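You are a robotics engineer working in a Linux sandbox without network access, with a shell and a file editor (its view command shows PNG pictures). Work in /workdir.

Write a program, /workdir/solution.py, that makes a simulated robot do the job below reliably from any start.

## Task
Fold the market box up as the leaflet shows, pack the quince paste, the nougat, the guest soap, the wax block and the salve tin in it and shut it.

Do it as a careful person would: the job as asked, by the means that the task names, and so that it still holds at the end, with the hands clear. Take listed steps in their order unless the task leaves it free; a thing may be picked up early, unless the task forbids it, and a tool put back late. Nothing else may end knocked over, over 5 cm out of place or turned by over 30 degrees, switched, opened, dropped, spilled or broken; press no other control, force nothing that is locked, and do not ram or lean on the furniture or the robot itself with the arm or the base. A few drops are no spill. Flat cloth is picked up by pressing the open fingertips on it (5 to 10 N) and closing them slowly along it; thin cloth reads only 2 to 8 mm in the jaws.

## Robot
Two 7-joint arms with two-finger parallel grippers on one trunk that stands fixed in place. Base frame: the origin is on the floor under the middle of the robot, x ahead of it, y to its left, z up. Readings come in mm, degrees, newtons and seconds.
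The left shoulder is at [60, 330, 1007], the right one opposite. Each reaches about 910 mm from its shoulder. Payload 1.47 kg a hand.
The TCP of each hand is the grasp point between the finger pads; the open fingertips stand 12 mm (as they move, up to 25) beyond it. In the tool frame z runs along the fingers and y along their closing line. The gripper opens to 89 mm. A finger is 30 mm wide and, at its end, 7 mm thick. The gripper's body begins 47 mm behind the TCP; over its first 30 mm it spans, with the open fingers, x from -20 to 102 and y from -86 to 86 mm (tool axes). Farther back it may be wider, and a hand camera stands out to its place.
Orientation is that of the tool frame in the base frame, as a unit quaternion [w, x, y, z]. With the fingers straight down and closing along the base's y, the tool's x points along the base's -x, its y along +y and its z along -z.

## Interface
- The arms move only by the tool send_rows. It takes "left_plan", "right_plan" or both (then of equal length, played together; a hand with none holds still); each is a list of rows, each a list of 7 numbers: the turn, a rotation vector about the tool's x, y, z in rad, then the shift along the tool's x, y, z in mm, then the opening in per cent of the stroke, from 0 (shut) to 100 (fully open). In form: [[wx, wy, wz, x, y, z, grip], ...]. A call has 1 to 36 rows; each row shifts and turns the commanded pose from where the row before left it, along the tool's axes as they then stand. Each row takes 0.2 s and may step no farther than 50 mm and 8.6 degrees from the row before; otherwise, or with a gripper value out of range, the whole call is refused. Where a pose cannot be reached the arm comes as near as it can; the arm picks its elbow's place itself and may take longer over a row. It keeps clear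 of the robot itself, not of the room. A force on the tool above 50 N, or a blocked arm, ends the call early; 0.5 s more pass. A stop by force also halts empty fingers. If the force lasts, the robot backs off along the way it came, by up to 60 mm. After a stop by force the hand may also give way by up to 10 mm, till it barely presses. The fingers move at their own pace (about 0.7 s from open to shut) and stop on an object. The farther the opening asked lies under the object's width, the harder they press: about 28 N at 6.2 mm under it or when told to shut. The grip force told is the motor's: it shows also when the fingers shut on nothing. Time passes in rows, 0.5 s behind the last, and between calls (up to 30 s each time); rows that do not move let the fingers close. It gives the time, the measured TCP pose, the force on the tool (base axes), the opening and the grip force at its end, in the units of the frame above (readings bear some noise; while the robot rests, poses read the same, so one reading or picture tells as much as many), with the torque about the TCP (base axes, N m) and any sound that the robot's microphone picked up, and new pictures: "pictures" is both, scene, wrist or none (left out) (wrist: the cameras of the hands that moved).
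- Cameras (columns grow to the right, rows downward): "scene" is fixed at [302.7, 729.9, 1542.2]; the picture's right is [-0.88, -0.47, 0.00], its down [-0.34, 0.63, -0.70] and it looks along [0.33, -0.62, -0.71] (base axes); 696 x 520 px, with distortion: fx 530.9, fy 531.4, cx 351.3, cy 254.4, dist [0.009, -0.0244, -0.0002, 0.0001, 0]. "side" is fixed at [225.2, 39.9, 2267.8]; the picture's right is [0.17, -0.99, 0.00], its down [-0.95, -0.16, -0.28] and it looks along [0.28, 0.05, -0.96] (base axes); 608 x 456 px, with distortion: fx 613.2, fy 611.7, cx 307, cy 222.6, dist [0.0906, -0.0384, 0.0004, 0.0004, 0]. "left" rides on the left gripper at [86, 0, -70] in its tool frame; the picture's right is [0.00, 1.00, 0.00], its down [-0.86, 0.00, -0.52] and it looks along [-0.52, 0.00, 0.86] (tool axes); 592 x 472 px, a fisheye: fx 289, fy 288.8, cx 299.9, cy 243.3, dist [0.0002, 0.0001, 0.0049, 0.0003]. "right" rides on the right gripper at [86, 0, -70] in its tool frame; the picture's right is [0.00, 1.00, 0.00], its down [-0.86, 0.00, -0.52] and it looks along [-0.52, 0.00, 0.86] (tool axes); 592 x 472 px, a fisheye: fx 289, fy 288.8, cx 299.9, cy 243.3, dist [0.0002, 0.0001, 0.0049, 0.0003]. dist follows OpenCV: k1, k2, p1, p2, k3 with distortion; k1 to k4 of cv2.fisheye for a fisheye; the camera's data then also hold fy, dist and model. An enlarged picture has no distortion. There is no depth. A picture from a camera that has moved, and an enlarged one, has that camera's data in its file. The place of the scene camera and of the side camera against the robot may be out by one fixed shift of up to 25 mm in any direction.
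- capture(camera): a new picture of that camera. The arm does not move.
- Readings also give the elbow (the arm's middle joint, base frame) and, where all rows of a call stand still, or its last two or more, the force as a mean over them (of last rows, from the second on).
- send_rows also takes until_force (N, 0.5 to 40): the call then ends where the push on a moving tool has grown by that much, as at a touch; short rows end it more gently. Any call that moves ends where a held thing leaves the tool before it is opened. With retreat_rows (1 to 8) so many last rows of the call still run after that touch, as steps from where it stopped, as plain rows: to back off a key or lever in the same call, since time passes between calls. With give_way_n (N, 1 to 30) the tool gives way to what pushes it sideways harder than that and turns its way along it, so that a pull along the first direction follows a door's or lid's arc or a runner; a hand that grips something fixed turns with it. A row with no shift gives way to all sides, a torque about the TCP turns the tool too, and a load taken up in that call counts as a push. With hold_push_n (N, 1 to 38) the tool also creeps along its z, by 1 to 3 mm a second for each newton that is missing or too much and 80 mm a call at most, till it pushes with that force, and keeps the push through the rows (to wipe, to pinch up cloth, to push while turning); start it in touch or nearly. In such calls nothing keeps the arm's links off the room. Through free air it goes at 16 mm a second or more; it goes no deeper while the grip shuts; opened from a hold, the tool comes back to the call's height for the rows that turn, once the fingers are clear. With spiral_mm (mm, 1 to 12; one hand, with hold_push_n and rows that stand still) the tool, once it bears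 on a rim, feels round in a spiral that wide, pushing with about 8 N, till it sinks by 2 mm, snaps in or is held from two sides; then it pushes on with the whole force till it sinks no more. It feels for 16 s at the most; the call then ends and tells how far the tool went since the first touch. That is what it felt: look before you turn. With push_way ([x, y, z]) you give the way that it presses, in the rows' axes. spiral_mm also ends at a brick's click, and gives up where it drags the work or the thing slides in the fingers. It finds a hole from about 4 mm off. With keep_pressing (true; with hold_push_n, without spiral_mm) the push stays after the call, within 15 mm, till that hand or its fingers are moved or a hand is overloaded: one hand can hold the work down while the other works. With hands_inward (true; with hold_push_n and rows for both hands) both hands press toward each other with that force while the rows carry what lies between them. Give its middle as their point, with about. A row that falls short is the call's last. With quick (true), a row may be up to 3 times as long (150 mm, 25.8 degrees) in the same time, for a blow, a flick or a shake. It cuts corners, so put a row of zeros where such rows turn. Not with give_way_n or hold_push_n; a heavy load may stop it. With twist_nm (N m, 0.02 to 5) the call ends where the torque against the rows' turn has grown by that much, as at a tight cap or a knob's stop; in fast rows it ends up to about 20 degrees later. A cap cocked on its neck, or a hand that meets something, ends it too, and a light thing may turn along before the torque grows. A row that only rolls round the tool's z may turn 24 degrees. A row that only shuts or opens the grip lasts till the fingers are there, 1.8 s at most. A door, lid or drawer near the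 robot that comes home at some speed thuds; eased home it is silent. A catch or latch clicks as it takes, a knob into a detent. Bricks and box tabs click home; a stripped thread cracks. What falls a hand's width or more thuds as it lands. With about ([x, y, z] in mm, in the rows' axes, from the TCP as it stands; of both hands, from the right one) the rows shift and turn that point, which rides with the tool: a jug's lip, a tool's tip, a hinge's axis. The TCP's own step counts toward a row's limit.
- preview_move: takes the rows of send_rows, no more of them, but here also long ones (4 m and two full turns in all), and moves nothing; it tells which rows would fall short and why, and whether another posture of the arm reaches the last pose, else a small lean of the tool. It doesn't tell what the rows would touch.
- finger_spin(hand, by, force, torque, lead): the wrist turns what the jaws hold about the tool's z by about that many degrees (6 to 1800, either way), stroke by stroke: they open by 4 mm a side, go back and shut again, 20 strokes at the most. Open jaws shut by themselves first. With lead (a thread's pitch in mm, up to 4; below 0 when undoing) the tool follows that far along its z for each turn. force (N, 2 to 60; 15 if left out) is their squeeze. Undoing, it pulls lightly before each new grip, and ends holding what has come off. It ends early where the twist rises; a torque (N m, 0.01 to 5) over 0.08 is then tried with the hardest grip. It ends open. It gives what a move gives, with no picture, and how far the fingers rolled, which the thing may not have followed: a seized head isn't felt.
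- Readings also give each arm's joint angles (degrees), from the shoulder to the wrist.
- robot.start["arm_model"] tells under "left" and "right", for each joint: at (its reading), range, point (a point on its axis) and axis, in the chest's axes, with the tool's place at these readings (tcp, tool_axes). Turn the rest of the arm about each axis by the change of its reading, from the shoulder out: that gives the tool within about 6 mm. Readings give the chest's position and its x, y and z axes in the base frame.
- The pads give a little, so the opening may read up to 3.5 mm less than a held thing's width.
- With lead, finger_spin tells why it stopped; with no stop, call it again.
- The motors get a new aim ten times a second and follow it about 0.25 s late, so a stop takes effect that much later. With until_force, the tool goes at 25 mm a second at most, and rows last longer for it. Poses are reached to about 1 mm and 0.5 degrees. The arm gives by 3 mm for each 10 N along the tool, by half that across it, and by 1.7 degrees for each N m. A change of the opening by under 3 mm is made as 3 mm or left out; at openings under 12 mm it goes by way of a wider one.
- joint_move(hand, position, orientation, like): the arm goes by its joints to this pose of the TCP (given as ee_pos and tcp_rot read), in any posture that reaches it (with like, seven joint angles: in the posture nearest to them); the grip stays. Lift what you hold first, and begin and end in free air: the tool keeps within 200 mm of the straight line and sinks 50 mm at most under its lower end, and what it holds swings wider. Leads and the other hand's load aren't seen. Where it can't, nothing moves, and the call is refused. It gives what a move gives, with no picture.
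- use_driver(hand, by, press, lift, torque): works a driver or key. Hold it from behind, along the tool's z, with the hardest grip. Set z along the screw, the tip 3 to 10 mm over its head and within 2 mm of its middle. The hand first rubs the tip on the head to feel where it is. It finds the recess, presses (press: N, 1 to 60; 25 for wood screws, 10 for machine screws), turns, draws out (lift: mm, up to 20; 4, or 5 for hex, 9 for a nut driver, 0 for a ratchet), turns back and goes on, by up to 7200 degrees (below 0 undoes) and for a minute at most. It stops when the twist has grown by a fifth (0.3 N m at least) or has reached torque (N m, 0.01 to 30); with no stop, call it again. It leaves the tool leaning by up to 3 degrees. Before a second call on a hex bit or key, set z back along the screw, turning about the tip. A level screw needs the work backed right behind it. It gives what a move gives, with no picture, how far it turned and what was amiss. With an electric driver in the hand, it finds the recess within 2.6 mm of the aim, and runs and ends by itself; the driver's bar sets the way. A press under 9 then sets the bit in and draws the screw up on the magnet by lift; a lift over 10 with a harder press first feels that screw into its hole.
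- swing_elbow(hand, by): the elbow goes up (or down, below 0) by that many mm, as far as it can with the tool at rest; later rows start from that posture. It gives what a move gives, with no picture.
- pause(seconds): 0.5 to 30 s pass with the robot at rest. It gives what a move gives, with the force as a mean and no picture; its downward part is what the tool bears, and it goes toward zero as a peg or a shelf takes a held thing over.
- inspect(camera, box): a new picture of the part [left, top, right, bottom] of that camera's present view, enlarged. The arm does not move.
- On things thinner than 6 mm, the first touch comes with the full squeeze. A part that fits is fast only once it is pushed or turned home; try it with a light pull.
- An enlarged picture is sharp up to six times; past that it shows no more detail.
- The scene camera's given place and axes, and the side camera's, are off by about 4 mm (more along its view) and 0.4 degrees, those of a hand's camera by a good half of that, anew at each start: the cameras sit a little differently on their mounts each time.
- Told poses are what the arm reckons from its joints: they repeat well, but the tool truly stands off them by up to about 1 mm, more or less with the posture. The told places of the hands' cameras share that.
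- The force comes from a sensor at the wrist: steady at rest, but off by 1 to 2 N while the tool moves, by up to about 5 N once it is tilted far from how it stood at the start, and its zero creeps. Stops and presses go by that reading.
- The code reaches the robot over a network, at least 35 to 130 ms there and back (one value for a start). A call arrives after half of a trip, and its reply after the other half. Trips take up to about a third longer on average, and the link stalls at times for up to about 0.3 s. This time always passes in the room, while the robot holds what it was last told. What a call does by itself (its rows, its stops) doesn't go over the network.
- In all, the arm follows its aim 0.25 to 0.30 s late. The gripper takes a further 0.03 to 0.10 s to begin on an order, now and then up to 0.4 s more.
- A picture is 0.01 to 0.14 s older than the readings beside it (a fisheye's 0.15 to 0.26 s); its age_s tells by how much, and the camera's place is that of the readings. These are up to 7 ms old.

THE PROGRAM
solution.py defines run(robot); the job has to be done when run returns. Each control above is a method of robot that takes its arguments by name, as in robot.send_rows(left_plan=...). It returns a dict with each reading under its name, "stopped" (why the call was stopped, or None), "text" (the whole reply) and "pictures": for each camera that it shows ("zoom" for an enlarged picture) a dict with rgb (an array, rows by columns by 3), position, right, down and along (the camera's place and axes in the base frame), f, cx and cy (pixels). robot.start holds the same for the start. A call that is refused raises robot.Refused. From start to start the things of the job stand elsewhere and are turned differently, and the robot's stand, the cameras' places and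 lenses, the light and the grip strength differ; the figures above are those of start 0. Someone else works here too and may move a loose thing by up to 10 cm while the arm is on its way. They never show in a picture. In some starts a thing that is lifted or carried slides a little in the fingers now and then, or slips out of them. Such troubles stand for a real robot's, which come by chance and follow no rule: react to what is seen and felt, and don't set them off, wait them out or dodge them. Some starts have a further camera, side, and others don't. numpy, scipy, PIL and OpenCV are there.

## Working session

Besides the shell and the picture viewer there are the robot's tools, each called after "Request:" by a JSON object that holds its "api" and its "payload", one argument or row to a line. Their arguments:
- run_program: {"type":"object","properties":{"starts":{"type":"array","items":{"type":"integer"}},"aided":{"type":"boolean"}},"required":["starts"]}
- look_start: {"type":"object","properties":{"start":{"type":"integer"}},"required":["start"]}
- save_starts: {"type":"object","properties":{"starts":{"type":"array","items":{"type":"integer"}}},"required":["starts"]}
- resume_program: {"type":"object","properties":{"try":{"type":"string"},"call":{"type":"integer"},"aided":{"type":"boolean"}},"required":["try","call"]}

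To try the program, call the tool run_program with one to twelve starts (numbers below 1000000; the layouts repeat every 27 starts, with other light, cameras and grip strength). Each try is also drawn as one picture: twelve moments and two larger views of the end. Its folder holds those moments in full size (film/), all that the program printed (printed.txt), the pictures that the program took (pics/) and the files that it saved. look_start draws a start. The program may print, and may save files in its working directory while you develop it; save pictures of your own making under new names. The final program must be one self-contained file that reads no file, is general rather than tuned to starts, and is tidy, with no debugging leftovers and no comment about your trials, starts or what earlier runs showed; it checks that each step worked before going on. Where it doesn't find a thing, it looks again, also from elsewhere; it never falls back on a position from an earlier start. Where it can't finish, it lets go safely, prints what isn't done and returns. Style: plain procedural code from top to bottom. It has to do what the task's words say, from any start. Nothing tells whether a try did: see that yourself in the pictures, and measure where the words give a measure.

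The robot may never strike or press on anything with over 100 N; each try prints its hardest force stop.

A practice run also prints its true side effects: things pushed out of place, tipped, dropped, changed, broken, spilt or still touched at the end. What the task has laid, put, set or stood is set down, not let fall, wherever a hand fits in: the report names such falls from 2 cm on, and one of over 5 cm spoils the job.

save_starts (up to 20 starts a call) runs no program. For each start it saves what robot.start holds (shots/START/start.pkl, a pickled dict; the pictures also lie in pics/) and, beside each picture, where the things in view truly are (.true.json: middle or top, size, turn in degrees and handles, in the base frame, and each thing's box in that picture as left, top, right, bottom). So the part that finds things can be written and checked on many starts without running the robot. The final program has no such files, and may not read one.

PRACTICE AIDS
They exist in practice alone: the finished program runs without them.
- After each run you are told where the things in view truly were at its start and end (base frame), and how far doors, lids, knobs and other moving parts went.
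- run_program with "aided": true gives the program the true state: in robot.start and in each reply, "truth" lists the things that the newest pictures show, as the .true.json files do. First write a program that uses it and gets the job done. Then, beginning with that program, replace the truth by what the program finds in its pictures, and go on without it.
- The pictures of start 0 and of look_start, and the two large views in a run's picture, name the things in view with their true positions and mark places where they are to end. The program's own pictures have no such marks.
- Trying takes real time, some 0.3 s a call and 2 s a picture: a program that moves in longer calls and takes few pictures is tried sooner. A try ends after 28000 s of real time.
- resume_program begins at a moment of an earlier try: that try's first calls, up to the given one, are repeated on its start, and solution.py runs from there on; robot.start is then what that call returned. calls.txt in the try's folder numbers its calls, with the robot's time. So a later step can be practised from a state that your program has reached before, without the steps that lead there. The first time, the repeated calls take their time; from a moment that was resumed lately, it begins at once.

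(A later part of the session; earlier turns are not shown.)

```bash
cd /workdir; ls; ls dev runs | head -80; cat dev/lib2.py
```

```text
dev
pics
runs
shots
solution.py
start0
tools
view
dev:
e1.py
e2.py
e3.py
e4.py
lib0.py
lib1.py
lib2.py
m.py
s1.py
s2.py

runs:
003_start0
004_start0
005_start0
006_start0
007_start0
008_start0
009_start0
010_start0
011_start0
012_start0
013_start0
014_start0
015_start0
016_start0
016_start1
016_start7
017_start0
018_start0
019_start0
020_start11
021_start0
022_start0
023_start0
024_start0
025_start0
026_start0
027_start0
028_start0
029_start0
030_start0
031_start0
032_start0
import numpy as np, cv2, time, pickle, re
from scipy.spatial.transform import Rotation as Rot

S={}
HANDS=('left','right')
def unit(v):
    v=np.asarray(v,float); return v/np.linalg.norm(v)
def rot(ax,a):
    return Rot.from_rotvec(unit(ax)*np.radians(a)).as_matrix()
def rx(a): return rot([1,0,0],a)
def ry(a): return rot([0,1,0],a)
def rz(a): return rot([0,0,1],a)
def sind(a): return np.sin(np.radians(a))
def cosd(a): return np.cos(np.radians(a))
def vec(*a): return np.array(a,float)
def pose(h):
    r=S['r']; q=r[h+'_tcp_rot']
    return np.array(r[h+'_ee_pos'],float),Rot.from_quat([q[1],q[2],q[3],q[0]]).as_matrix()
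def frame(z,x):
    z=unit(z); x=np.asarray(x,float); x=unit(x-z*(x@z))
    return np.column_stack([x,np.cross(z,x),z])
def down(a):
    return frame([0,0,-1],[cosd(a),sind(a),0])
def lean(toward,a):
    return rot([-sind(toward),cosd(toward),0],a)
def tipz(gap):
    return float(np.interp(gap,[0,11,22,33,44,55,66.7,78,88.8],[24.9,25.6,25.8,25.3,24.2,22.4,20,16.7,12.5]))
FROM='031_'
STATES=[]
def init(robot):
    S['robot']=robot; S['r']=dict(robot.start); S['n']=0
    S['gap']={h:88.8 for h in HANDS}
    S['aim']={}; S['T']={}; S['c']=np.zeros(3); S['B']=np.eye(3)
    note(robot.start)
    if robot.start['t']>0.5:
        import glob
        best=None; t=robot.start['t']
        for f in sorted(glob.glob('/workdir/runs/*/states.pkl')):
            if any(k in f for k in FROM.split()):
                for st in pickle.load(open(f,'rb')):
                    if best is None or abs(st['r']['t']-t)<=abs(best['r']['t']-t): best=st
        S.update(best); print('resumed at',S['n'],round(best['r']['t']-t,2)); note(robot.start)
    else:
        S['cams']={k:{a:b for a,b in c.items() if a!='rgb'}|{'shape':c['rgb'].shape} for k,c in robot.start['pictures'].items()}
    S['t0']=time.time()
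def save():
    import copy
    st={k:v for k,v in S.items() if k!='robot'}; st['r']={k:v for k,v in S['r'].items() if k not in ('pictures','text','truth')}
    STATES.append(copy.deepcopy(st)); pickle.dump(STATES,open('states.pkl','wb'))
def done():
    save(); print('wall %.0f sim %.0f'%(time.time()-S['t0'],S['r']['t']))
def note(r):
    S['r'].update(r)
    for t in r.get('truth') or []:
        S['T'][t['name'].replace('market box ','')]=dict(t,t=r.get('t',S['r']['t']))
    return r
def call(name,**kw):
    if S['n']: save()
    S['n']+=1
    return note(getattr(S['robot'],name)(**kw))
def boxtruth():
    b=S['T']['market box']; S['c']=np.array([b['centre'][0],b['centre'][1],740.]); S['B']=rz(b['yaw'])
def W(p): return S['c']+S['B']@np.asarray(p,float)
def L(p): return S['B'].T@(np.asarray(p,float)-S['c'])
def tip(p,R,gap=0):
    Rw=S['B']@R
    return (W(p)-Rw[:,2]*tipz(gap),Rw,gap)
def world(p,R,gap=0):
    return (np.asarray(p,float)-R[:,2]*tipz(gap),R,gap)
def touch(P,n,R,gap=0):
    d=-R.T@np.asarray(n,float)
    s=np.array([11.5*np.tanh(8*d[0]),(gap/2+6.5)*np.tanh(8*d[1]),-4.])+4*vec(d[0],0,d[2])/max(np.hypot(d[0],d[2]),.3)
    return tip(np.asarray(P,float)-R@s,R,gap)
def low(R,gap=0):
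    return 11.5*abs(R[2,0])+4*(np.hypot(R[2,0],R[2,2])-abs(R[2,2]))+(gap/2+6.5)*abs(R[2,1])
def nrows(a,b,step,ang):
    w=Rot.from_matrix(a[1].T@b[1]).magnitude()
    return int(max(1,np.ceil(np.linalg.norm(b[0]-a[0])/step-1e-6),np.ceil(np.degrees(w)/ang-1e-6)))
def seg(a,b,n):
    w=Rot.from_matrix(a[1].T@b[1]).as_rotvec(); R=a[1]; rows=[]
    for i in range(n):
        rows.append([float(v) for v in (*(w/n),*(R.T@(b[0]-a[0])/n),np.clip(b[2]/0.888,0,100))]); R=R@Rot.from_rotvec(w/n).as_matrix()
    return rows
def between(a,b,n):
    w=Rot.from_matrix(a[1].T@b[1]).as_rotvec()
    return [(a[0]+(b[0]-a[0])*s,a[1]@Rot.from_rotvec(w*s).as_matrix(),b[2]) for s in np.arange(1,n+1)/n]
def go(left=None,right=None,step=45,ang=8.4,rest=0,quiet=False,tag='',cont=False,**kw):
    P={h:(w if isinstance(w,list) else [w]) for h,w in (('left',left),('right',right)) if w is not None}
    while True:
        cur={h:S['aim'][h] if cont and h in S['aim'] else (*pose(h),S['gap'][h]) for h in P}; way={h:[cur[h]] for h in P}
        for i in range(max(len(w) for w in P.values())):
            nx={h:w[min(i,len(w)-1)] for h,w in P.items()}
            n=max(nrows(cur[h],nx[h],step,ang) for h in P)
            for h in P: way[h]+=between(cur[h],nx[h],n)
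            cur=nx
        for h in P: way[h]+=[cur[h]]*rest
        N=len(way[h])-1; n=min(N,36)
        r=call('send_rows',**{h+'_plan':[seg(a,b,1)[0] for a,b in zip(way[h][:n],way[h][1:])] for h in P},**kw)
        for h in P: S['gap'][h]=way[h][n][2]; S['aim'][h]=way[h][n]
        if r['stopped']:
            for h in P: S['aim'].pop(h)
            if 'left the tool' not in r['stopped']: break
            n=int(re.search(r'row (\d+)',r['text']).group(1)); print('    (again from row %d)'%n)
            if n==N: n-=1
        elif n==N or 'out of reach' in r['text']: break
        P={h:way[h][n+1:] for h in P}; rest=0; cont=True
    if not quiet: show(r,list(P),tag,cur)
    extra=[l for l in r['text'].split('\n') if not l.startswith(('t:','left_','right_','chest','left joints','right joints'))]
    if extra and not (r['stopped'] and 'as much as was asked' in r['stopped'] and len(extra)==1): print('    >>',' | '.join(extra)[:300])
    if 'passed its limit' in r['text'] or 'out of reach' in r['text'] and not S.get('lenient'): raise Halt()
    return r
class Halt(Exception): pass
def prev(h,ws):
    cur=(*pose(h),S['gap'][h]); rows=[]
    for w in ws: rows+=seg(cur,w,1); cur=w
    S['n']+=1; t=S['robot'].preview_move(**{h+'_plan':rows})['text']
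    return 'body' if 'body' in t else 'short' if 'short' in t else 'ok'
def run(robot):
    init(robot)
    try: main()
    except Halt: print('HALT'); look(); 
    done()
def show(r,hs,tag='',cur=None):
    s='#%d %.0fs %s'%(S['n'],r['t'],tag)
    for h in hs:
        pm,Rm=pose(h); g=r[h+'_finger_gap']
        s+=' %s %s F%s g%.1f'%(h[0].upper(),np.round(L(pm+Rm[:,2]*tipz(g)),1).tolist(),np.round(S['B'].T@r[h+'_force'],1).tolist(),g)
        if r[h+'_joint angles'][5]<12: s+=' J6=%.0f'%r[h+'_joint angles'][5]
        if cur is not None and np.linalg.norm(pm-cur[h][0])>2 and not r['stopped']: s+=' err%s'%np.round(S['B'].T@(pm-cur[h][0]),1).tolist()
    print(s.replace(', ',','),'STOP' if r['stopped'] else '')
def here(h,d=(0,0,0),gap=None):
    p,R=pose(h)
    return (p+S['B']@np.asarray(d,float),R,S['gap'][h] if gap is None else gap)
def project(c,P):
    P=np.asarray(P,float)-np.array(c['position'])
    x,y,z=P@np.array(c['right']),P@np.array(c['down']),P@np.array(c['along'])
    m=c.get('model'); k=c.get('dist')
    if m=='fisheye':
        r=np.hypot(x,y)+1e-9; t=np.arctan2(r,z); td=t*(1+k[0]*t**2+k[1]*t**4+k[2]*t**6+k[3]*t**8); u,v=x/r*td,y/r*td
    else:
        u,v=x/z,y/z
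        if m=='radial':
            r2=u*u+v*v; s=1+k[0]*r2+k[1]*r2**2+k[4]*r2**3
            u,v=u*s+2*k[2]*u*v+k[3]*(r2+2*u*u),v*s+k[2]*(r2+2*v*v)+2*k[3]*u*v
    return np.stack([c['cx']+c['f']*u,c['cy']+c.get('fy',c['f'])*v],-1)
def angles():
    t=S['r']['t']; T=S['T']; b=T['market box']
    print('    box',b['centre'],b['yaw'],'tilt',b['tilt'],' '.join('%s=%.0f'%(''.join(w[0] for w in n.split()),v['now']) for n,v in T.items() if 'now' in v and v['t']>=t-0.3 and abs(v['now'])>0.5))
def zoom(cam,P,rad):
    c=S['cams'][cam]
    u=project(c,P); w=rad*c['f']/((np.asarray(P)-c['position'])@c['along'])
    H,W=c['shape'][:2]
    r=call('inspect',camera=cam,box=[int(max(0,u[0]-w)),int(max(0,u[1]-.75*w)),int(min(W,u[0]+w)),int(min(H,u[1]+.75*w))])
    if r.get('truth'): angles()
    return r
def cap(cam):
    r=call('capture',camera=cam)
    if r.get('truth'): angles()
    return r
def split(h,p,R,near=0):
    z=R[:,2]; ax=np.cross([0,0,-1],z); s=np.linalg.norm(ax)
    w=ax/s*np.arctan2(s,-z[2]) if s>1e-9 else np.zeros(3)
    x=Rot.from_rotvec(-w).apply(R[:,0]); yaw=np.degrees(np.arctan2(x[1],x[0]))
    wr=p-247*z; sh=np.array([60,330 if h=='left' else -330])
    out=np.degrees(np.arctan2(wr[1]-sh[1],wr[0]-sh[0]))
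    return w,out+near+(yaw-out-near+180)%360-180
def swing(h,w,a=None,step=45,ang=7.5):
    first=a is None
    a=(*pose(h),S['gap'][h]) if first else a
    t0,y0=split(h,a[0],a[1],S['r'][h+'_joint angles'][6]*(1 if h=='left' else -1) if first else 0); t1,y1=split(h,w[0],w[1])
    n=int(max(1,np.ceil(np.linalg.norm(w[0]-a[0])/step),np.ceil(np.hypot(abs(y1-y0),np.degrees(np.linalg.norm(t1-t0)))/ang)))
    return [(a[0]+(w[0]-a[0])*s,Rot.from_rotvec(t0+(t1-t0)*s).as_matrix()@down(y0+(y1-y0)*s),w[2]) for s in np.arange(1,n+1)/n]
def fly(left=None,right=None,fast=2.,**kw):
    P={}
    for h,ws in (('left',left),('right',right)):
        if ws is None: continue
        P[h]=[]
        for w in (ws if isinstance(ws,list) else [ws]):
            P[h]+=swing(h,w,P[h][-1] if P[h] else None,45*fast,7.5*fast)
    if fast>1: kw['quick']=True
    return go(**P,step=49*fast,ang=8.5*fast,**kw)
def downward(h): return [float(v) for v in pose(h)[1].T@[0,0,-1]]
def hold(h,p,R,f,gap=0):
    z=low(R,gap)+1.8
    go(**{h:tip([p[0],p[1],z+3],R,gap)},quiet=True)
    return go(**{h:here(h)},rest=2,hold_push_n=f,keep_pressing=True,push_way=downward(h),tag='hold')

def finger(P,toward,R,gap):
    # the middle of the tip of the finger that lies toward the given side is at P
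    y=R[:,1]*np.sign(R[:,1]@np.asarray(toward,float))
    return tip(np.asarray(P,float)-y*(gap/2+3.3),R,gap)
def look(P=(0,0,20),rad=150,cam='scene'): return zoom(cam,W(P),rad)
def lift(h,z):
    p,R=pose(h)
    return (p+[0,0,max(5,740+z-(p+R[:,2]*25)[2])],R,S['gap'][h])
```

```bash
cd /workdir; cat dev/s1.py; echo ------; cat dev/s2.py; echo ------; cat dev/m.py; cat tools/cam.py; cat tools/kin.py; cat tools/mont.py
```

```text
def cage(path):
    boxtruth(); c0=S['c'].copy(); a0=S['T']['market box']['yaw']
    pts={'left':vec(-122.5,132.5,0),'right':vec(101,-137,0)}; off={'left':vec(-12,5,0),'right':vec(8,-8,0)}
    def at(h,c,a,z,o=0): return world(c+rz(a)@(pts[h]+o*off[h])+[0,0,z],down(a))
    fly(**{h:at(h,c0,a0,50,1) for h in HANDS})
    go(**{h:at(h,c0,a0,5,1) for h in HANDS})
    z={}
    for h in HANDS:
        go(**{h:at(h,c0,a0,-5,1)},step=3,until_force=3)
        z[h]=pose(h)[0][2]-at(h,c0,a0,0)[0][2]-1.5
    way={h:[at(h,c0,a0,z[h])] for h in HANDS}
    q=np.array([[c0[0],c0[1],a0]]+path)
    for i in range(len(q)-1):
        for s in np.linspace(0,1,9)[1:]:
            p=q[i]+(q[i+1]-q[i])*s
            for h in HANDS: way[h].append(at(h,vec(p[0],p[1],740),p[2],z[h]))
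    go(**way,step=25,ang=5,rest=1)
    go(**{h:[at(h,vec(p[0],p[1],740),p[2],z[h]+1,.4),at(h,vec(p[0],p[1],740),p[2],70,.4)] for h in HANDS})
    cap('scene'); boxtruth()
def side_up(sg,top=144,flat=0):
    h,o=('left','right') if sg<0 else ('right','left')
    out=90-90*sg
    RH=lean(180-out,15)@down(180-out)
    def R_(a): return lean(out,np.interp(a,[60,150],[35,5]))@down(np.interp(a,[40,110],[180-out,90]))
    def corner(x,z): return tip(vec(sg*x,-52,z)-R_(0)[:,0]*14,R_(0))
    def arc(a,r=36):
        u=vec(sg*cosd(a),0,sind(a)); n=vec(sg*sind(a),0,-cosd(a))
        return touch(vec(sg*86.3,np.interp(a,[50,110],[-52,5]),1)+r*u+n,n,R_(a))
    if sg<0:
        fly(**{o:[lift(o,90),tip([-sg*25,25,80],RH)],h:[lift(h,100),corner(175,80)]})
        hold(o,[-sg*25,25],RH,20)
    else:
        fly(**{h:[lift(h,100),corner(175,80)]})
    go(**{h:[corner(150,-27),corner(121,-27),corner(121,-10),corner(121,10)]+[arc(a) for a in range(40,top,12)]+[arc(top)]},step=30,rest=1,tag='side')
    if flat:
        go(**{h:tip([sg*46,5,22],down(90))},cont=True)
        go(**{h:tip([sg*46,5,-8],down(90))},step=5,until_force=flat,tag='flat')
        look()
        go(**{h:tip([sg*48,5,22],down(90))})
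    go(**{h:[arc(a) for a in (top-20,top-40,110)]+[tip([sg*115,0,80],R_(150))]},cont=True)
    look(); boxtruth()
def ear_in(sg,e):
    h='left' if sg<0 else 'right'
    R=down(90)
    def at(x,y,z=16,gap=62): return finger(vec(sg*x,e*y,z),(-sg,0,0),R,gap)
    def shut(gap,z=16): return tip([sg*(87.5-gap/2),e*36,z],R,gap)
    go(**{h:[at(135,102,70),at(135,102),at(95,106),at(66,100),at(53,80),at(50,55)]+[shut(g) for g in (36,26,18,12)]},rest=1,tag='ear')
    go(**{h:[shut(24),shut(24,70)]},quiet=True)
    if e>0: look(); boxtruth()


def brace(y=25,f=30):
    R=down(90); gap=45
    def at(x,z): return finger(vec(x-3.3,y,z+1.8),(-1,0,0),R,gap)
    go(left=[at(-112,72),at(-112,30),at(-98,22),at(-87,4)],step=25,tag='brace')
    go(left=here('left'),rest=3,hold_push_n=f,keep_pressing=True,push_way=downward('left'),tag='hold')
    look((0,0,30))
def scoop(a,dx=0):
    r=np.interp(a,[10,75],[50,92]); R=lean(-90,np.interp(a,[40,88],[0,12]))@lean(0,45)@down(0)
    u=vec(0,-cosd(a),sind(a)); n=unit(np.cross(R[:,2],u)); d=abs(R.T@n)
    E=vec(83+dx,-70.7,0.9)+r*u
    return tip(E+22*R[:,2]-n*(1+max(15.5*d[0]+6.5*d[1],8*d[0]+13.5*d[1])),R),R
def reach(R,n):
    d=R.T@n
    return 11.5*abs(d[0])+3.3*abs(d[1])+4*(np.hypot(d[0],d[2])-d[2])
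def roll(b):
    psi=np.interp(b,[0,40,60,75,95,145],[20,2,12,24,35,90]); c=vec(cosd(psi),-sind(psi),0); t=min(b,90)
    n=vec(0,cosd(b),-sind(b)); out=np.interp(b,[0,38,60,110,140],[30,20,-2.5,-2,0])
    r=np.interp(b,[100,150],[36,46])
    P=vec(np.interp(b,[40,70,95,145],[42,34,34,52]),-70.7+5.7*sind(t)+r*sind(b),51.3+5.7*cosd(t)+r*cosd(b))
    l=20
    for i in range(3):
        R=lean(-psi,l)@down(90-psi); C=P-n*(.9+reach(R,n)); K=vec(86.3,-71.3,0)-C
        D=K@c-max(0,K@[sind(psi),cosd(psi),0]-15.5)/np.tan(np.radians(psi))*(b>60)+out
        l=np.clip(np.degrees(np.arctan2(C[2]-34,D)),0,35)
    return finger(C,-c,R,np.clip(D/cosd(l)-3.3,8,88))
def front():
    up=lambda a,dx=0: scoop(a,dx)[0]
    go(right=[up(a) for a in (40,50,60,70,80,87)]+[roll(-6)],step=30,tag='up',cont=True)
    look((0,-40,30))
    for a,b in ((0,60),(60,82.5),(82.5,105),(105,150)):
        go(right=[roll(x) for x in np.arange(a+7.5,b+1,7.5)],step=30,tag='roll %d'%b,cont=True)
        look((0,-40,30))
    R=down(0)
    def at(g,z): return tip([48,-71.8+g/2,z],R,g)
    go(right=[at(25,9),at(22,9),at(19,10),at(16,11.5),at(13,13)],cont=True,tag='close')
    look((0,-40,30))
    go(right=tip([48,-67.8,14],R,0),rest=2,cont=True,tag='squeeze')
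    look((0,-40,30))
    go(right=tip([48,-67.8,14],R,30),rest=1,cont=True)
    go(right=tip([48,-67.8,90],R,30),cont=True)
    look((0,-40,30))
------
def prism(E,u,R,side,depth=22,floor=2.5):
    n=unit(np.cross(R[:,2],u)); n*=np.sign(n@side); d=abs(R.T@n)
    P=E+depth*R[:,2]-n*(1+max(15.5*d[0]+6.5*d[1],8*d[0]+13.5*d[1]))
    return tip(P+R[:,2]*max(0,floor+low(R)-P[2])/R[2,2],R)
def seat():
    R=lean(-45,12)@down(0)
    go(right=[tip([40,-68,80],R,0),tip([30,-68,62],R,0)],rest=1)
    r=go(right=tip([30,-68,44],R,0),step=4,until_force=15,tag='seat')
    go(right=tip([50,-75,90],R,0))
def lid_edge(a,dx=0):
    R=lean(0,42)@down(180); u=vec(0,cosd(a),sind(a))
    return prism(vec(125+dx,70.7,0.9)+125*u,u,R,vec(0,-sind(a),cosd(a)),18)
def back_up():
    Rp=down(-90)
    go(left=[here('left',(-3,0,8)),lift('left',65)])
    fly(left=tip([-86.3,0,65],Rp,30),right=[lift('right',120),tip([190,190,70],lean(0,42)@down(180))])
    go(left=tip([-86.3,0,24],Rp,30))
    go(left=tip([-86.3,0,24],Rp,0),rest=3,tag='pinch')
    go(left=tip([-86.3,0,64],Rp,0),tag='lift')
    look((0,100,30),220)
    go(right=[lid_edge(14,45),lid_edge(14)],step=30)
    go(left=tip([-86.3,0,23],Rp,0),tag='down',step=20)
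    look((0,100,30),220)
    go(right=[lid_edge(a) for a in range(20,98,11)],step=30,tag='back')
    look((0,100,30),220)
    go(right=[lid_edge(a) for a in (80,65,50,35,20)],step=35)
    look((0,100,30),220)
def on_lid(a,sg,r=135):
    R=lean(90+90*sg,18)@down(90+90*sg); u=vec(0,cosd(a),sind(a)); n=vec(0,-sind(a),cosd(a))
    return touch(vec(-15*sg,70.7,0.9)+r*u+n,n,R)
def press_lid(h,sg,a0,r=135):
    go(**{h:[on_lid(a,sg,r) for a in np.linspace(a0,0,int(a0/8)+2)]},step=20,tag='lid down')
    go(**{h:here(h)},rest=3,hold_push_n=22,keep_pressing=True,push_way=downward(h),tag='hold')
def flap_fork(a,f,gap,x=54):
    v=vec(0,cosd(a+f),sind(a+f))
    return tip(vec(x,70.7+183*cosd(a),0.9+183*sind(a))+22*v,frame([-1,0,0],v),gap)
def flap_in():
    go(right=here('right',(45,0,30)))
    go(right=flap_fork(30,0,50,150),tag='side on')
    print(S['r']['right_joint angles'])
    go(right=[flap_fork(30,0,50),flap_fork(34,0,20),flap_fork(38,0,5)],rest=2,tag='fork')
    look((0,150,60),220)
    go(right=[flap_fork(38,f,5) for f in range(8,100,8)],tag='twist')
    print(S['r']['right_joint angles'])
    look((0,150,60),220)
    go(right=[flap_fork(34,70,20),flap_fork(30,50,40),flap_fork(30,50,40,150)],tag='out')
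    look((0,150,60),220)
def on_tray(a,sg):
    R=lean(90+90*sg,18)@down(90+90*sg); u=vec(0,-cosd(a),sind(a)); n=vec(0,sind(a),cosd(a))
    return touch(vec(-15*sg,70.7,0.9)+65*u+n,n,R)
def wing_in(sg):
    h,o=('left','right') if sg<0 else ('right','left')
    out=90-90*sg
    def R_(a): return lean(out,np.interp(a,[60,150],[40,8]))@down(np.interp(a,[50,120],[180-out,90]))
    def arc(a,r=33):
        u=vec(sg*cosd(a),0,sind(a)); n=vec(sg*sind(a),0,-cosd(a))
        return touch(vec(sg*82,195,1)+r*u+n,n,R_(a))
    if sg>0:
        go(left=here('left',gap=40),right=tip([165,185,45],R_(0)),rest=1)
        fly(left=[lift('left',110),on_lid(50,1)])
    else:
        go(left=[here('left',(0,0,40)),tip([-165,185,75],R_(0))])
        go(right=[lift('right',110),tip([15,30,110],on_tray(0,sg)[1].T@on_tray(0,sg)[1]@lean(0,18)@down(0))]+[on_tray(a,sg) for a in (40,30,20,10,2)],tag='tray')
    go(**{h:[tip([sg*155,195,12],R_(0)),tip([sg*108,195,12],R_(0))]},tag='under')
    look((0,150,30),220)
    if sg<0: go(right=[here('right',(0,0,75)),on_lid(50,sg)])
    press_lid(o,sg,40)
    look((0,150,30),220)
    go(**{h:[arc(a) for a in range(50,171,12)]},step=30,tag='wing')
    go(**{h:here(h,(0,0,-20))},step=4,until_force=15,tag='flat')
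    look((0,150,30),220)
    go(**{h:[arc(a) for a in (160,140,120,100)]+[tip([sg*110,195,80],R_(150))]})
    look((0,150,30),220)
------
def main():
    flap_in(); wing_in(1); wing_in(-1)
import json,cv2,numpy as np
def load(f):
    c=json.load(open(f.replace('.png','.json'))); c['rgb']=cv2.imread(f)[:,:,::-1].copy(); return c
def project(c,P):
    P=np.asarray(P,float)-np.array(c['position'])
    x,y,z=P@np.array(c['right']),P@np.array(c['down']),P@np.array(c['along'])
    m=c.get('model'); k=c.get('dist')
    if m=='fisheye':
        r=np.hypot(x,y)+1e-9; t=np.arctan2(r,z); td=t*(1+k[0]*t**2+k[1]*t**4+k[2]*t**6+k[3]*t**8); u,v=x/r*td,y/r*td
    else:
        u,v=x/z,y/z
        if m=='radial':
            r2=u*u+v*v; s=1+k[0]*r2+k[1]*r2**2+k[4]*r2**3
            u,v=u*s+2*k[2]*u*v+k[3]*(r2+2*u*u),v*s+k[2]*(r2+2*v*v)+2*k[3]*u*v
    return np.stack([c['cx']+c['f']*u,c['cy']+c.get('fy',c['f'])*v],-1)
def rectify(c,o,ex,ey,xr,yr,s):
    X,Y=np.meshgrid(np.arange(xr[0],xr[1],1/s),np.arange(yr[1],yr[0],-1/s))
    P=np.array(o)+X[...,None]*np.array(ex)+Y[...,None]*np.array(ey)
    uv=project(c,P).astype(np.float32)
    return cv2.remap(c['rgb'],uv[...,0],uv[...,1],cv2.INTER_CUBIC)
import pickle,numpy as np
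from scipy.spatial.transform import Rotation as Rot
M=pickle.load(open('/workdir/shots/0/start.pkl','rb'))['arm_model']
def rod(a,t):
    K=np.array([[0,-a[2],a[1]],[a[2],0,-a[0]],[-a[1],a[0],0]]); return np.eye(3)+np.sin(t)*K+(1-np.cos(t))*K@K
def fk(h,q,chest=np.array([0,0,1007.])):
    m=M[h]; R=np.eye(3); t=chest.copy(); P=[]; A=[]
    for i in range(7):
        a=np.array(m['axis'][i]); p=np.array(m['point'][i]); P.append(R@p+t); A.append(R@a)
        Q=rod(a/np.linalg.norm(a),np.radians(q[i]-m['at'][i])); t=t+R@(p-Q@p); R=R@Q
    return R@np.array(m['tcp'])+t,R@np.array(m['tool_axes']).T,np.array(P),np.array(A)
import sys,cv2,numpy as np
# usage: mont.py out cols width files...
out,cols,w=sys.argv[1],int(sys.argv[2]),int(sys.argv[3]); fs=sys.argv[4:]
ims=[]
for f in fs:
    im=cv2.imread(f); s=w/im.shape[1]
    im=cv2.resize(im,None,fx=s,fy=s,interpolation=cv2.INTER_AREA if s<1 else cv2.INTER_CUBIC)
    cv2.putText(im,f.split('/')[-1][:-4],(4,16),0,0.5,(0,255,255),1)
    ims.append(im)
h=max(i.shape[0] for i in ims)
ims=[cv2.copyMakeBorder(i[:,:w],0,h-i.shape[0],0,max(0,w-i.shape[1]),0) for i in ims]
while len(ims)%cols: ims.append(np.zeros_like(ims[0]))
cv2.imwrite(out,np.vstack([np.hstack(ims[i:i+cols]) for i in range(0,len(ims),cols)]))
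```

```bash
cd /workdir; ls start0/pics runs/032_start0 runs/032_start0/pics runs/032_start0/film; tail -30 runs/032_start0/printed.txt; tail -8 runs/032_start0/calls.txt; ls view | head -100; cat shots/0/pics/000_scene.true.json | head -80
```

```text
runs/032_start0:
calls.txt
film
film.png
pics
printed.txt
solution.py
states.pkl

runs/032_start0/film:
00_85s.png
01_91s.png
02_96s.png
03_102s.png
04_108s.png
05_116s.png
06_126s.png
07_135s.png
08_144s.png
09_154s.png
10_164s.png
11_165s.png

runs/032_start0/pics:
103_zoom.json
103_zoom.png
108_zoom.json
108_zoom.png
111_zoom.json
111_zoom.png
113_zoom.json
113_zoom.png
118_zoom.json
118_zoom.png
121_zoom.json
121_zoom.png
125_zoom.json
125_zoom.png
127_zoom.json
127_zoom.png
132_zoom.json
132_zoom.png
137_zoom.json
137_zoom.png
140_zoom.json
140_zoom.png
143_zoom.json
143_zoom.png

start0/pics:
000_left.json
000_left.png
000_right.json
000_right.png
000_scene.json
000_scene.png
000_side.json
000_side.png
[47.2, 68.5, -57.6, 99.4, 136.2, 121.2, -174.5]
    box [425.0, 39.0, 741.0] -91.0 tilt 0 ls=90 lbe=88 lfe=90 fw=90 l=3 wt=84 iw=95 rlw=1 lf=92
#76 119s out R [150.1,232.6,113.4] F[0.0,-0.5,-0.3] g40.0 
    box [424.0, 38.0, 741.0] -91.0 tilt 0 ls=90 lbe=88 lfe=90 bw=31 fw=90 wt=84 iw=95 rfe=90 rlw=1
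#78 121s  L [-86.0,-0.3,22.7] F[0.1,0.2,-0.2] g40.0 R [164.7,185.5,44.6] F[-0.1,-0.1,-0.3] g0.0 
#79 126s  L [-4.2,150.6,109.2] F[0.2,-0.3,0.2] g0.0 
#80 127s under R [108.4,194.5,12.2] F[0.2,0.1,-0.2] g0.0 
    box [424.0, 38.0, 741.0] -91.0 tilt 0 ls=90 lbe=88 bw=31 rs=89 rbe=90 rlw=1 lf=45
#82 129s lid down L [-2.2,207.8,11.9] F[0.6,-2.2,8.8] g0.0 err[0.7,1.9,6.2] 
#83 130s hold L [-2.1,209.0,5.5] F[-0.3,-3.9,16.3] g0.0 err[0.2,1.0,-6.4] 
    box [438.0, 53.0, 773.0] -97.0 tilt 26 ls=90 lbe=88 llw=2 bw=26 rs=89 rbe=89 rlw=64 lf=44
#85 134s wing R [51.3,195.6,10.2] F[4.3,-0.2,1.8] g0.0 err[0.1,0.6,2.7] 
#86 136s flat R [50.5,195.7,6.4] F[1.9,0.7,1.8] g0.0 STOP
    box [438.0, 53.0, 773.0] -96.0 tilt 26 ls=90 lbe=88 llw=2 bw=26 rs=89 rbe=89 rlw=172 lf=44
#88 139s  R [109.6,194.6,79.5] F[0.2,0.0,-0.4] g0.0 
    box [438.0, 53.0, 773.0] -96.0 tilt 26 ls=90 lbe=88 llw=2 bw=26 rs=89 rbe=89 rlw=93 lf=44
#90 144s  L [-166.7,182.1,60.0] F[0.7,-0.5,0.2] g0.0 err[-1.7,-2.7,-15.0] 
#91 148s tray R [4.4,7.3,7.3] F[0.3,0.1,-0.4] g0.0 
#92 150s under L [-107.7,195.1,11.5] F[0.7,-0.5,-0.1] g0.0 
    box [430.0, 54.0, 741.0] -97.0 tilt 0 lbe=88 llw=1 bw=29 fw=90 wt=84 iw=95 rfe=90 rs=89 rbe=89
#94 152s  R [2.7,150.1,107.7] F[-0.4,-0.0,-0.4] g0.0 
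#95 154s lid down R [2.8,206.5,12.1] F[-0.8,-2.5,8.5] g0.0 err[-0.1,0.7,6.5] 
#96 155s hold R [2.9,207.9,5.7] F[-0.3,-5.0,16.3] g0.0 err[0.1,1.3,-6.4] 
    box [438.0, 49.0, 773.0] -94.0 tilt 27 ls=90 lbe=88 llw=62 bw=27 rs=89 rbe=89 rlw=93 lf=44
#98 159s wing L [-51.0,195.8,11.6] F[-3.3,-0.3,2.2] g0.0 err[0.2,0.8,4.1] 
#99 161s flat L [-49.8,195.4,6.6] F[-1.1,1.1,1.6] g0.0 STOP
    box [438.0, 49.0, 773.0] -94.0 tilt 27 ls=90 lbe=88 llw=172 bw=27 rs=89 rbe=89 rlw=93 lf=44
#101 164s  L [-109.4,195.4,79.6] F[0.4,0.2,-0.1] g0.0 
    box [438.0, 49.0, 773.0] -94.0 tilt 27 ls=90 lbe=88 llw=92 bw=27 rs=89 rbe=89 rlw=93 lf=44
wall 208 sim 164
104 153.8 s send_rows
105 155.2 s send_rows
106 155.3 s inspect
107 159.3 s send_rows
108 160.8 s send_rows
109 160.9 s inspect
110 164.5 s send_rows
111 164.5 s inspect
a.png
m_left.png
m_scene.png
{"time_s": 0.0, "things": [{"name": "market box", "centre": [598.0, 13.0, 741.0], "size": [172.0, 141.0, 2.0], "yaw": -31.0, "tilt": 0, "foot_top_z": [740.0, 742.0], "box": [340, 214, 443, 290]}, {"name": "quince paste", "centre": [572.0, -224.0, 750.0], "size": [70.0, 36.0, 20.0], "yaw": 167.0, "tilt": 0, "foot_top_z": [740.0, 760.0], "box": [427, 173, 445, 195]}, {"name": "market box inside", "top": [599.0, 14.0, 742.0], "size": [146.0, 106.0], "yaw": -31.0}, {"name": "nougat", "centre": [752.0, -178.0, 750.0], "size": [70.0, 34.0, 20.0], "yaw": -158.0, "tilt": 0, "foot_top_z": [740.0, 760.0], "box": [350, 165, 381, 182]}, {"name": "guest soap", "centre": [674.0, -334.0, 750.0], "size": [56.0, 40.0, 20.0], "yaw": 112.0, "tilt": 0, "foot_top_z": [740.0, 760.0], "box": [414, 139, 430, 159]}, {"name": "wax block", "centre": [673.0, 368.0, 750.0], "size": [50.0, 43.0, 20.0], "yaw": 31.0, "tilt": 0, "foot_top_z": [740.0, 760.0], "box": [247, 349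, 274, 379]}, {"name": "salve tin", "centre": [662.0, 502.0, 750.0], "size": [46.0, 46.0, 20.0], "yaw": 63.0, "tilt": 0, "foot_top_z": [740.0, 760.0], "box": [199, 415, 231, 449]}, {"name": "market box left side", "centre": [503.0, 71.0, 741.0], "moves": "turns", "axis": [0.52, 0.85, 0.0], "pivot": [524.0, 58.0, 741.0], "now": -0.0, "shut_open": [90.0, 0.0], "box": [385, 264, 458, 308]}, {"name": "market box left back ear", "centre": [553.0, 152.0, 741.0], "handles": [[573.0, 165.0, 741.0]], "moves": "turns", "axis": [0.85, -0.52, 0.0], "pivot": [538.0, 129.0, 741.0], "now": 0.0, "shut_open": [90.0, 0.0], "box": [360, 290, 399, 316]}, {"name": "market box left front ear", "centre": [452.0, -12.0, 741.0], "handles": [[449.0, -36.0, 741.0]], "moves": "turns", "axis": [-0.85, 0.52, 0.0], "pivot": [467.0, 14.0, 741.0], "now": -0.0, "shut_open": [90.0, 0.0], "box": [443, 254, 478, 279]}, {"name": "market box left lid wing", "centre": [611.0, 229.0, 741.0], "handles": [[604.0, 247.0, 741.0]], "moves": "turns", "axis": [0.52, 0.85, 0.0], "pivot": [626.0, 216.0, 741.0], "now": 0.0, "shut_open": [90.0, 0.0], "box": [300, 300, 359, 340]}, {"name": "market box back wall", "centre": [648.0, 95.0, 741.0], "moves": "turns", "axis": [0.85, -0.52, 0.0], "pivot": [635.0, 73.0, 741.0], "now": -0.0, "shut_open": [90.0, 0.0], "box": [318, 236, 384, 301]}, {"name": "market box front wall", "centre": [548.0, -69.0, 741.0], "moves": "turns", "axis": [-0.85, 0.52, 0.0], "pivot": [561.0, -47.0, 741.0], "now": -0.0, "shut_open": [90.0, 0.0], "box": [395, 205, 464, 264]}, {"name": "market box lid", "centre": [696.0, 173.0, 741.0], "moves": "turns", "axis": [0.85, -0.52, 0.0], "pivot": [661.0, 116.0, 741.0], "now": 0.0, "shut_open": [90.0, 0.0], "box": [260, 245, 360, 329]}, {"name": "market box wall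 top", "centre": [533.0, -93.0, 741.0], "moves": "turns", "axis": [-0.85, 0.52, 0.0], "pivot": [535.0, -90.0, 741.0], "now": -0.0, "shut_open": [90.0, 0.0], "box": [415, 205, 464, 253]}, {"name": "market box inner wall", "centre": [519.0, -117.0, 741.0], "handles": [[510.0, -131.0, 741.0]], "moves": "turns", "axis": [-0.85, 0.52, 0.0], "pivot": [532.0, -95.0, 741.0], "now": -0.0, "shut_open": [90.0, 0.0], "box": [417, 199, 482, 252]}]}
```

View /workdir/start0/pics/000_scene.png

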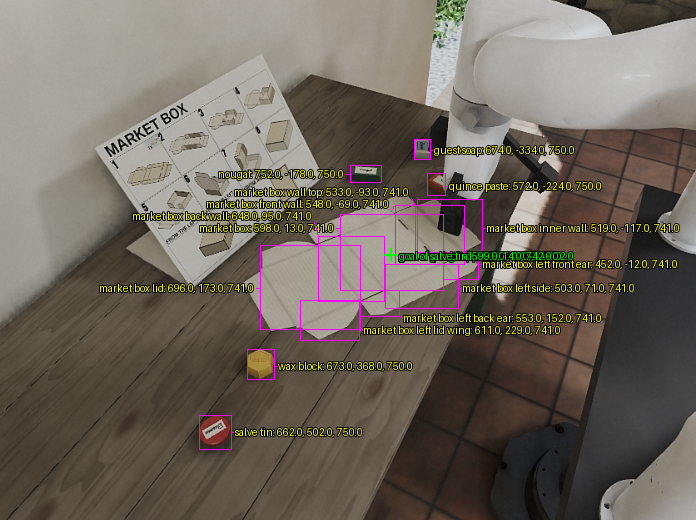

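```bash
cd /workdir; ls runs/003_start0/pics runs/004_start0/pics runs/005_start0/pics; ls pics | head; python3 tools/mont.py view/a.png 3 520 runs/032_start0/pics/1{21,27,37,43}_zoom.png runs/032_start0/film/11_165s.png
```

```text
runs/003_start0/pics:
000_left.json
000_left.png
000_right.json
000_right.png
000_scene.json
000_scene.png
000_side.json
000_side.png
001_zoom.json
001_zoom.png
002_zoom.json
002_zoom.png
003_zoom.json
003_zoom.png
004_zoom.json
004_zoom.png
005_zoom.json
005_zoom.png
006_zoom.json
006_zoom.png
007_zoom.json
007_zoom.png

runs/004_start0/pics:
000_left.json
000_left.png
000_right.json
000_right.png
000_scene.json
000_scene.png
000_side.json
000_side.png
006_left.json
006_left.png
007_zoom.json
007_zoom.png
009_left.json
009_left.png
010_zoom.json
010_zoom.png
012_left.json
012_left.png
013_zoom.json
013_zoom.png
016_zoom.json
016_zoom.png
020_left.json
020_left.png
021_zoom.json
021_zoom.png
024_zoom.json
024_zoom.png
027_zoom.json
027_zoom.png
029_zoom.json
029_zoom.png

runs/005_start0/pics:
000_left.json
000_left.png
000_right.json
000_right.png
000_scene.json
000_scene.png
000_side.json
000_side.png
005_zoom.json
005_zoom.png
007_zoom.json
007_zoom.png
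010_zoom.json
010_zoom.png
012_zoom.json
012_zoom.png
013_zoom.json
013_zoom.png
```

View /workdir/view/a.png

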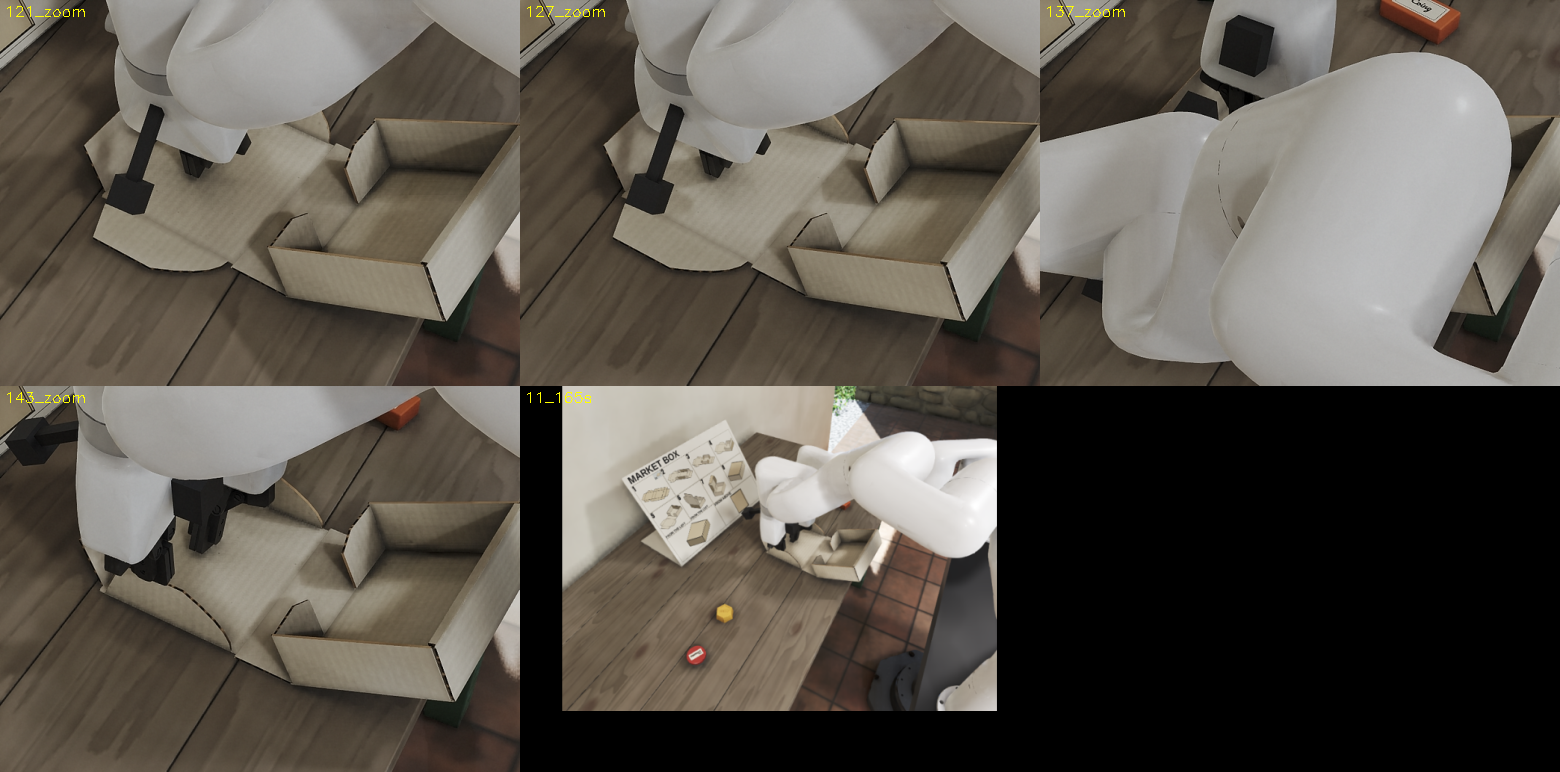

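```bash
cd /workdir; python3 tools/mont.py view/a.png 2 780 runs/004_start0/pics/007_zoom.png runs/004_start0/pics/010_zoom.png runs/003_start0/pics/001_zoom.png runs/003_start0/pics/002_zoom.png
```

```text
(no output)
```

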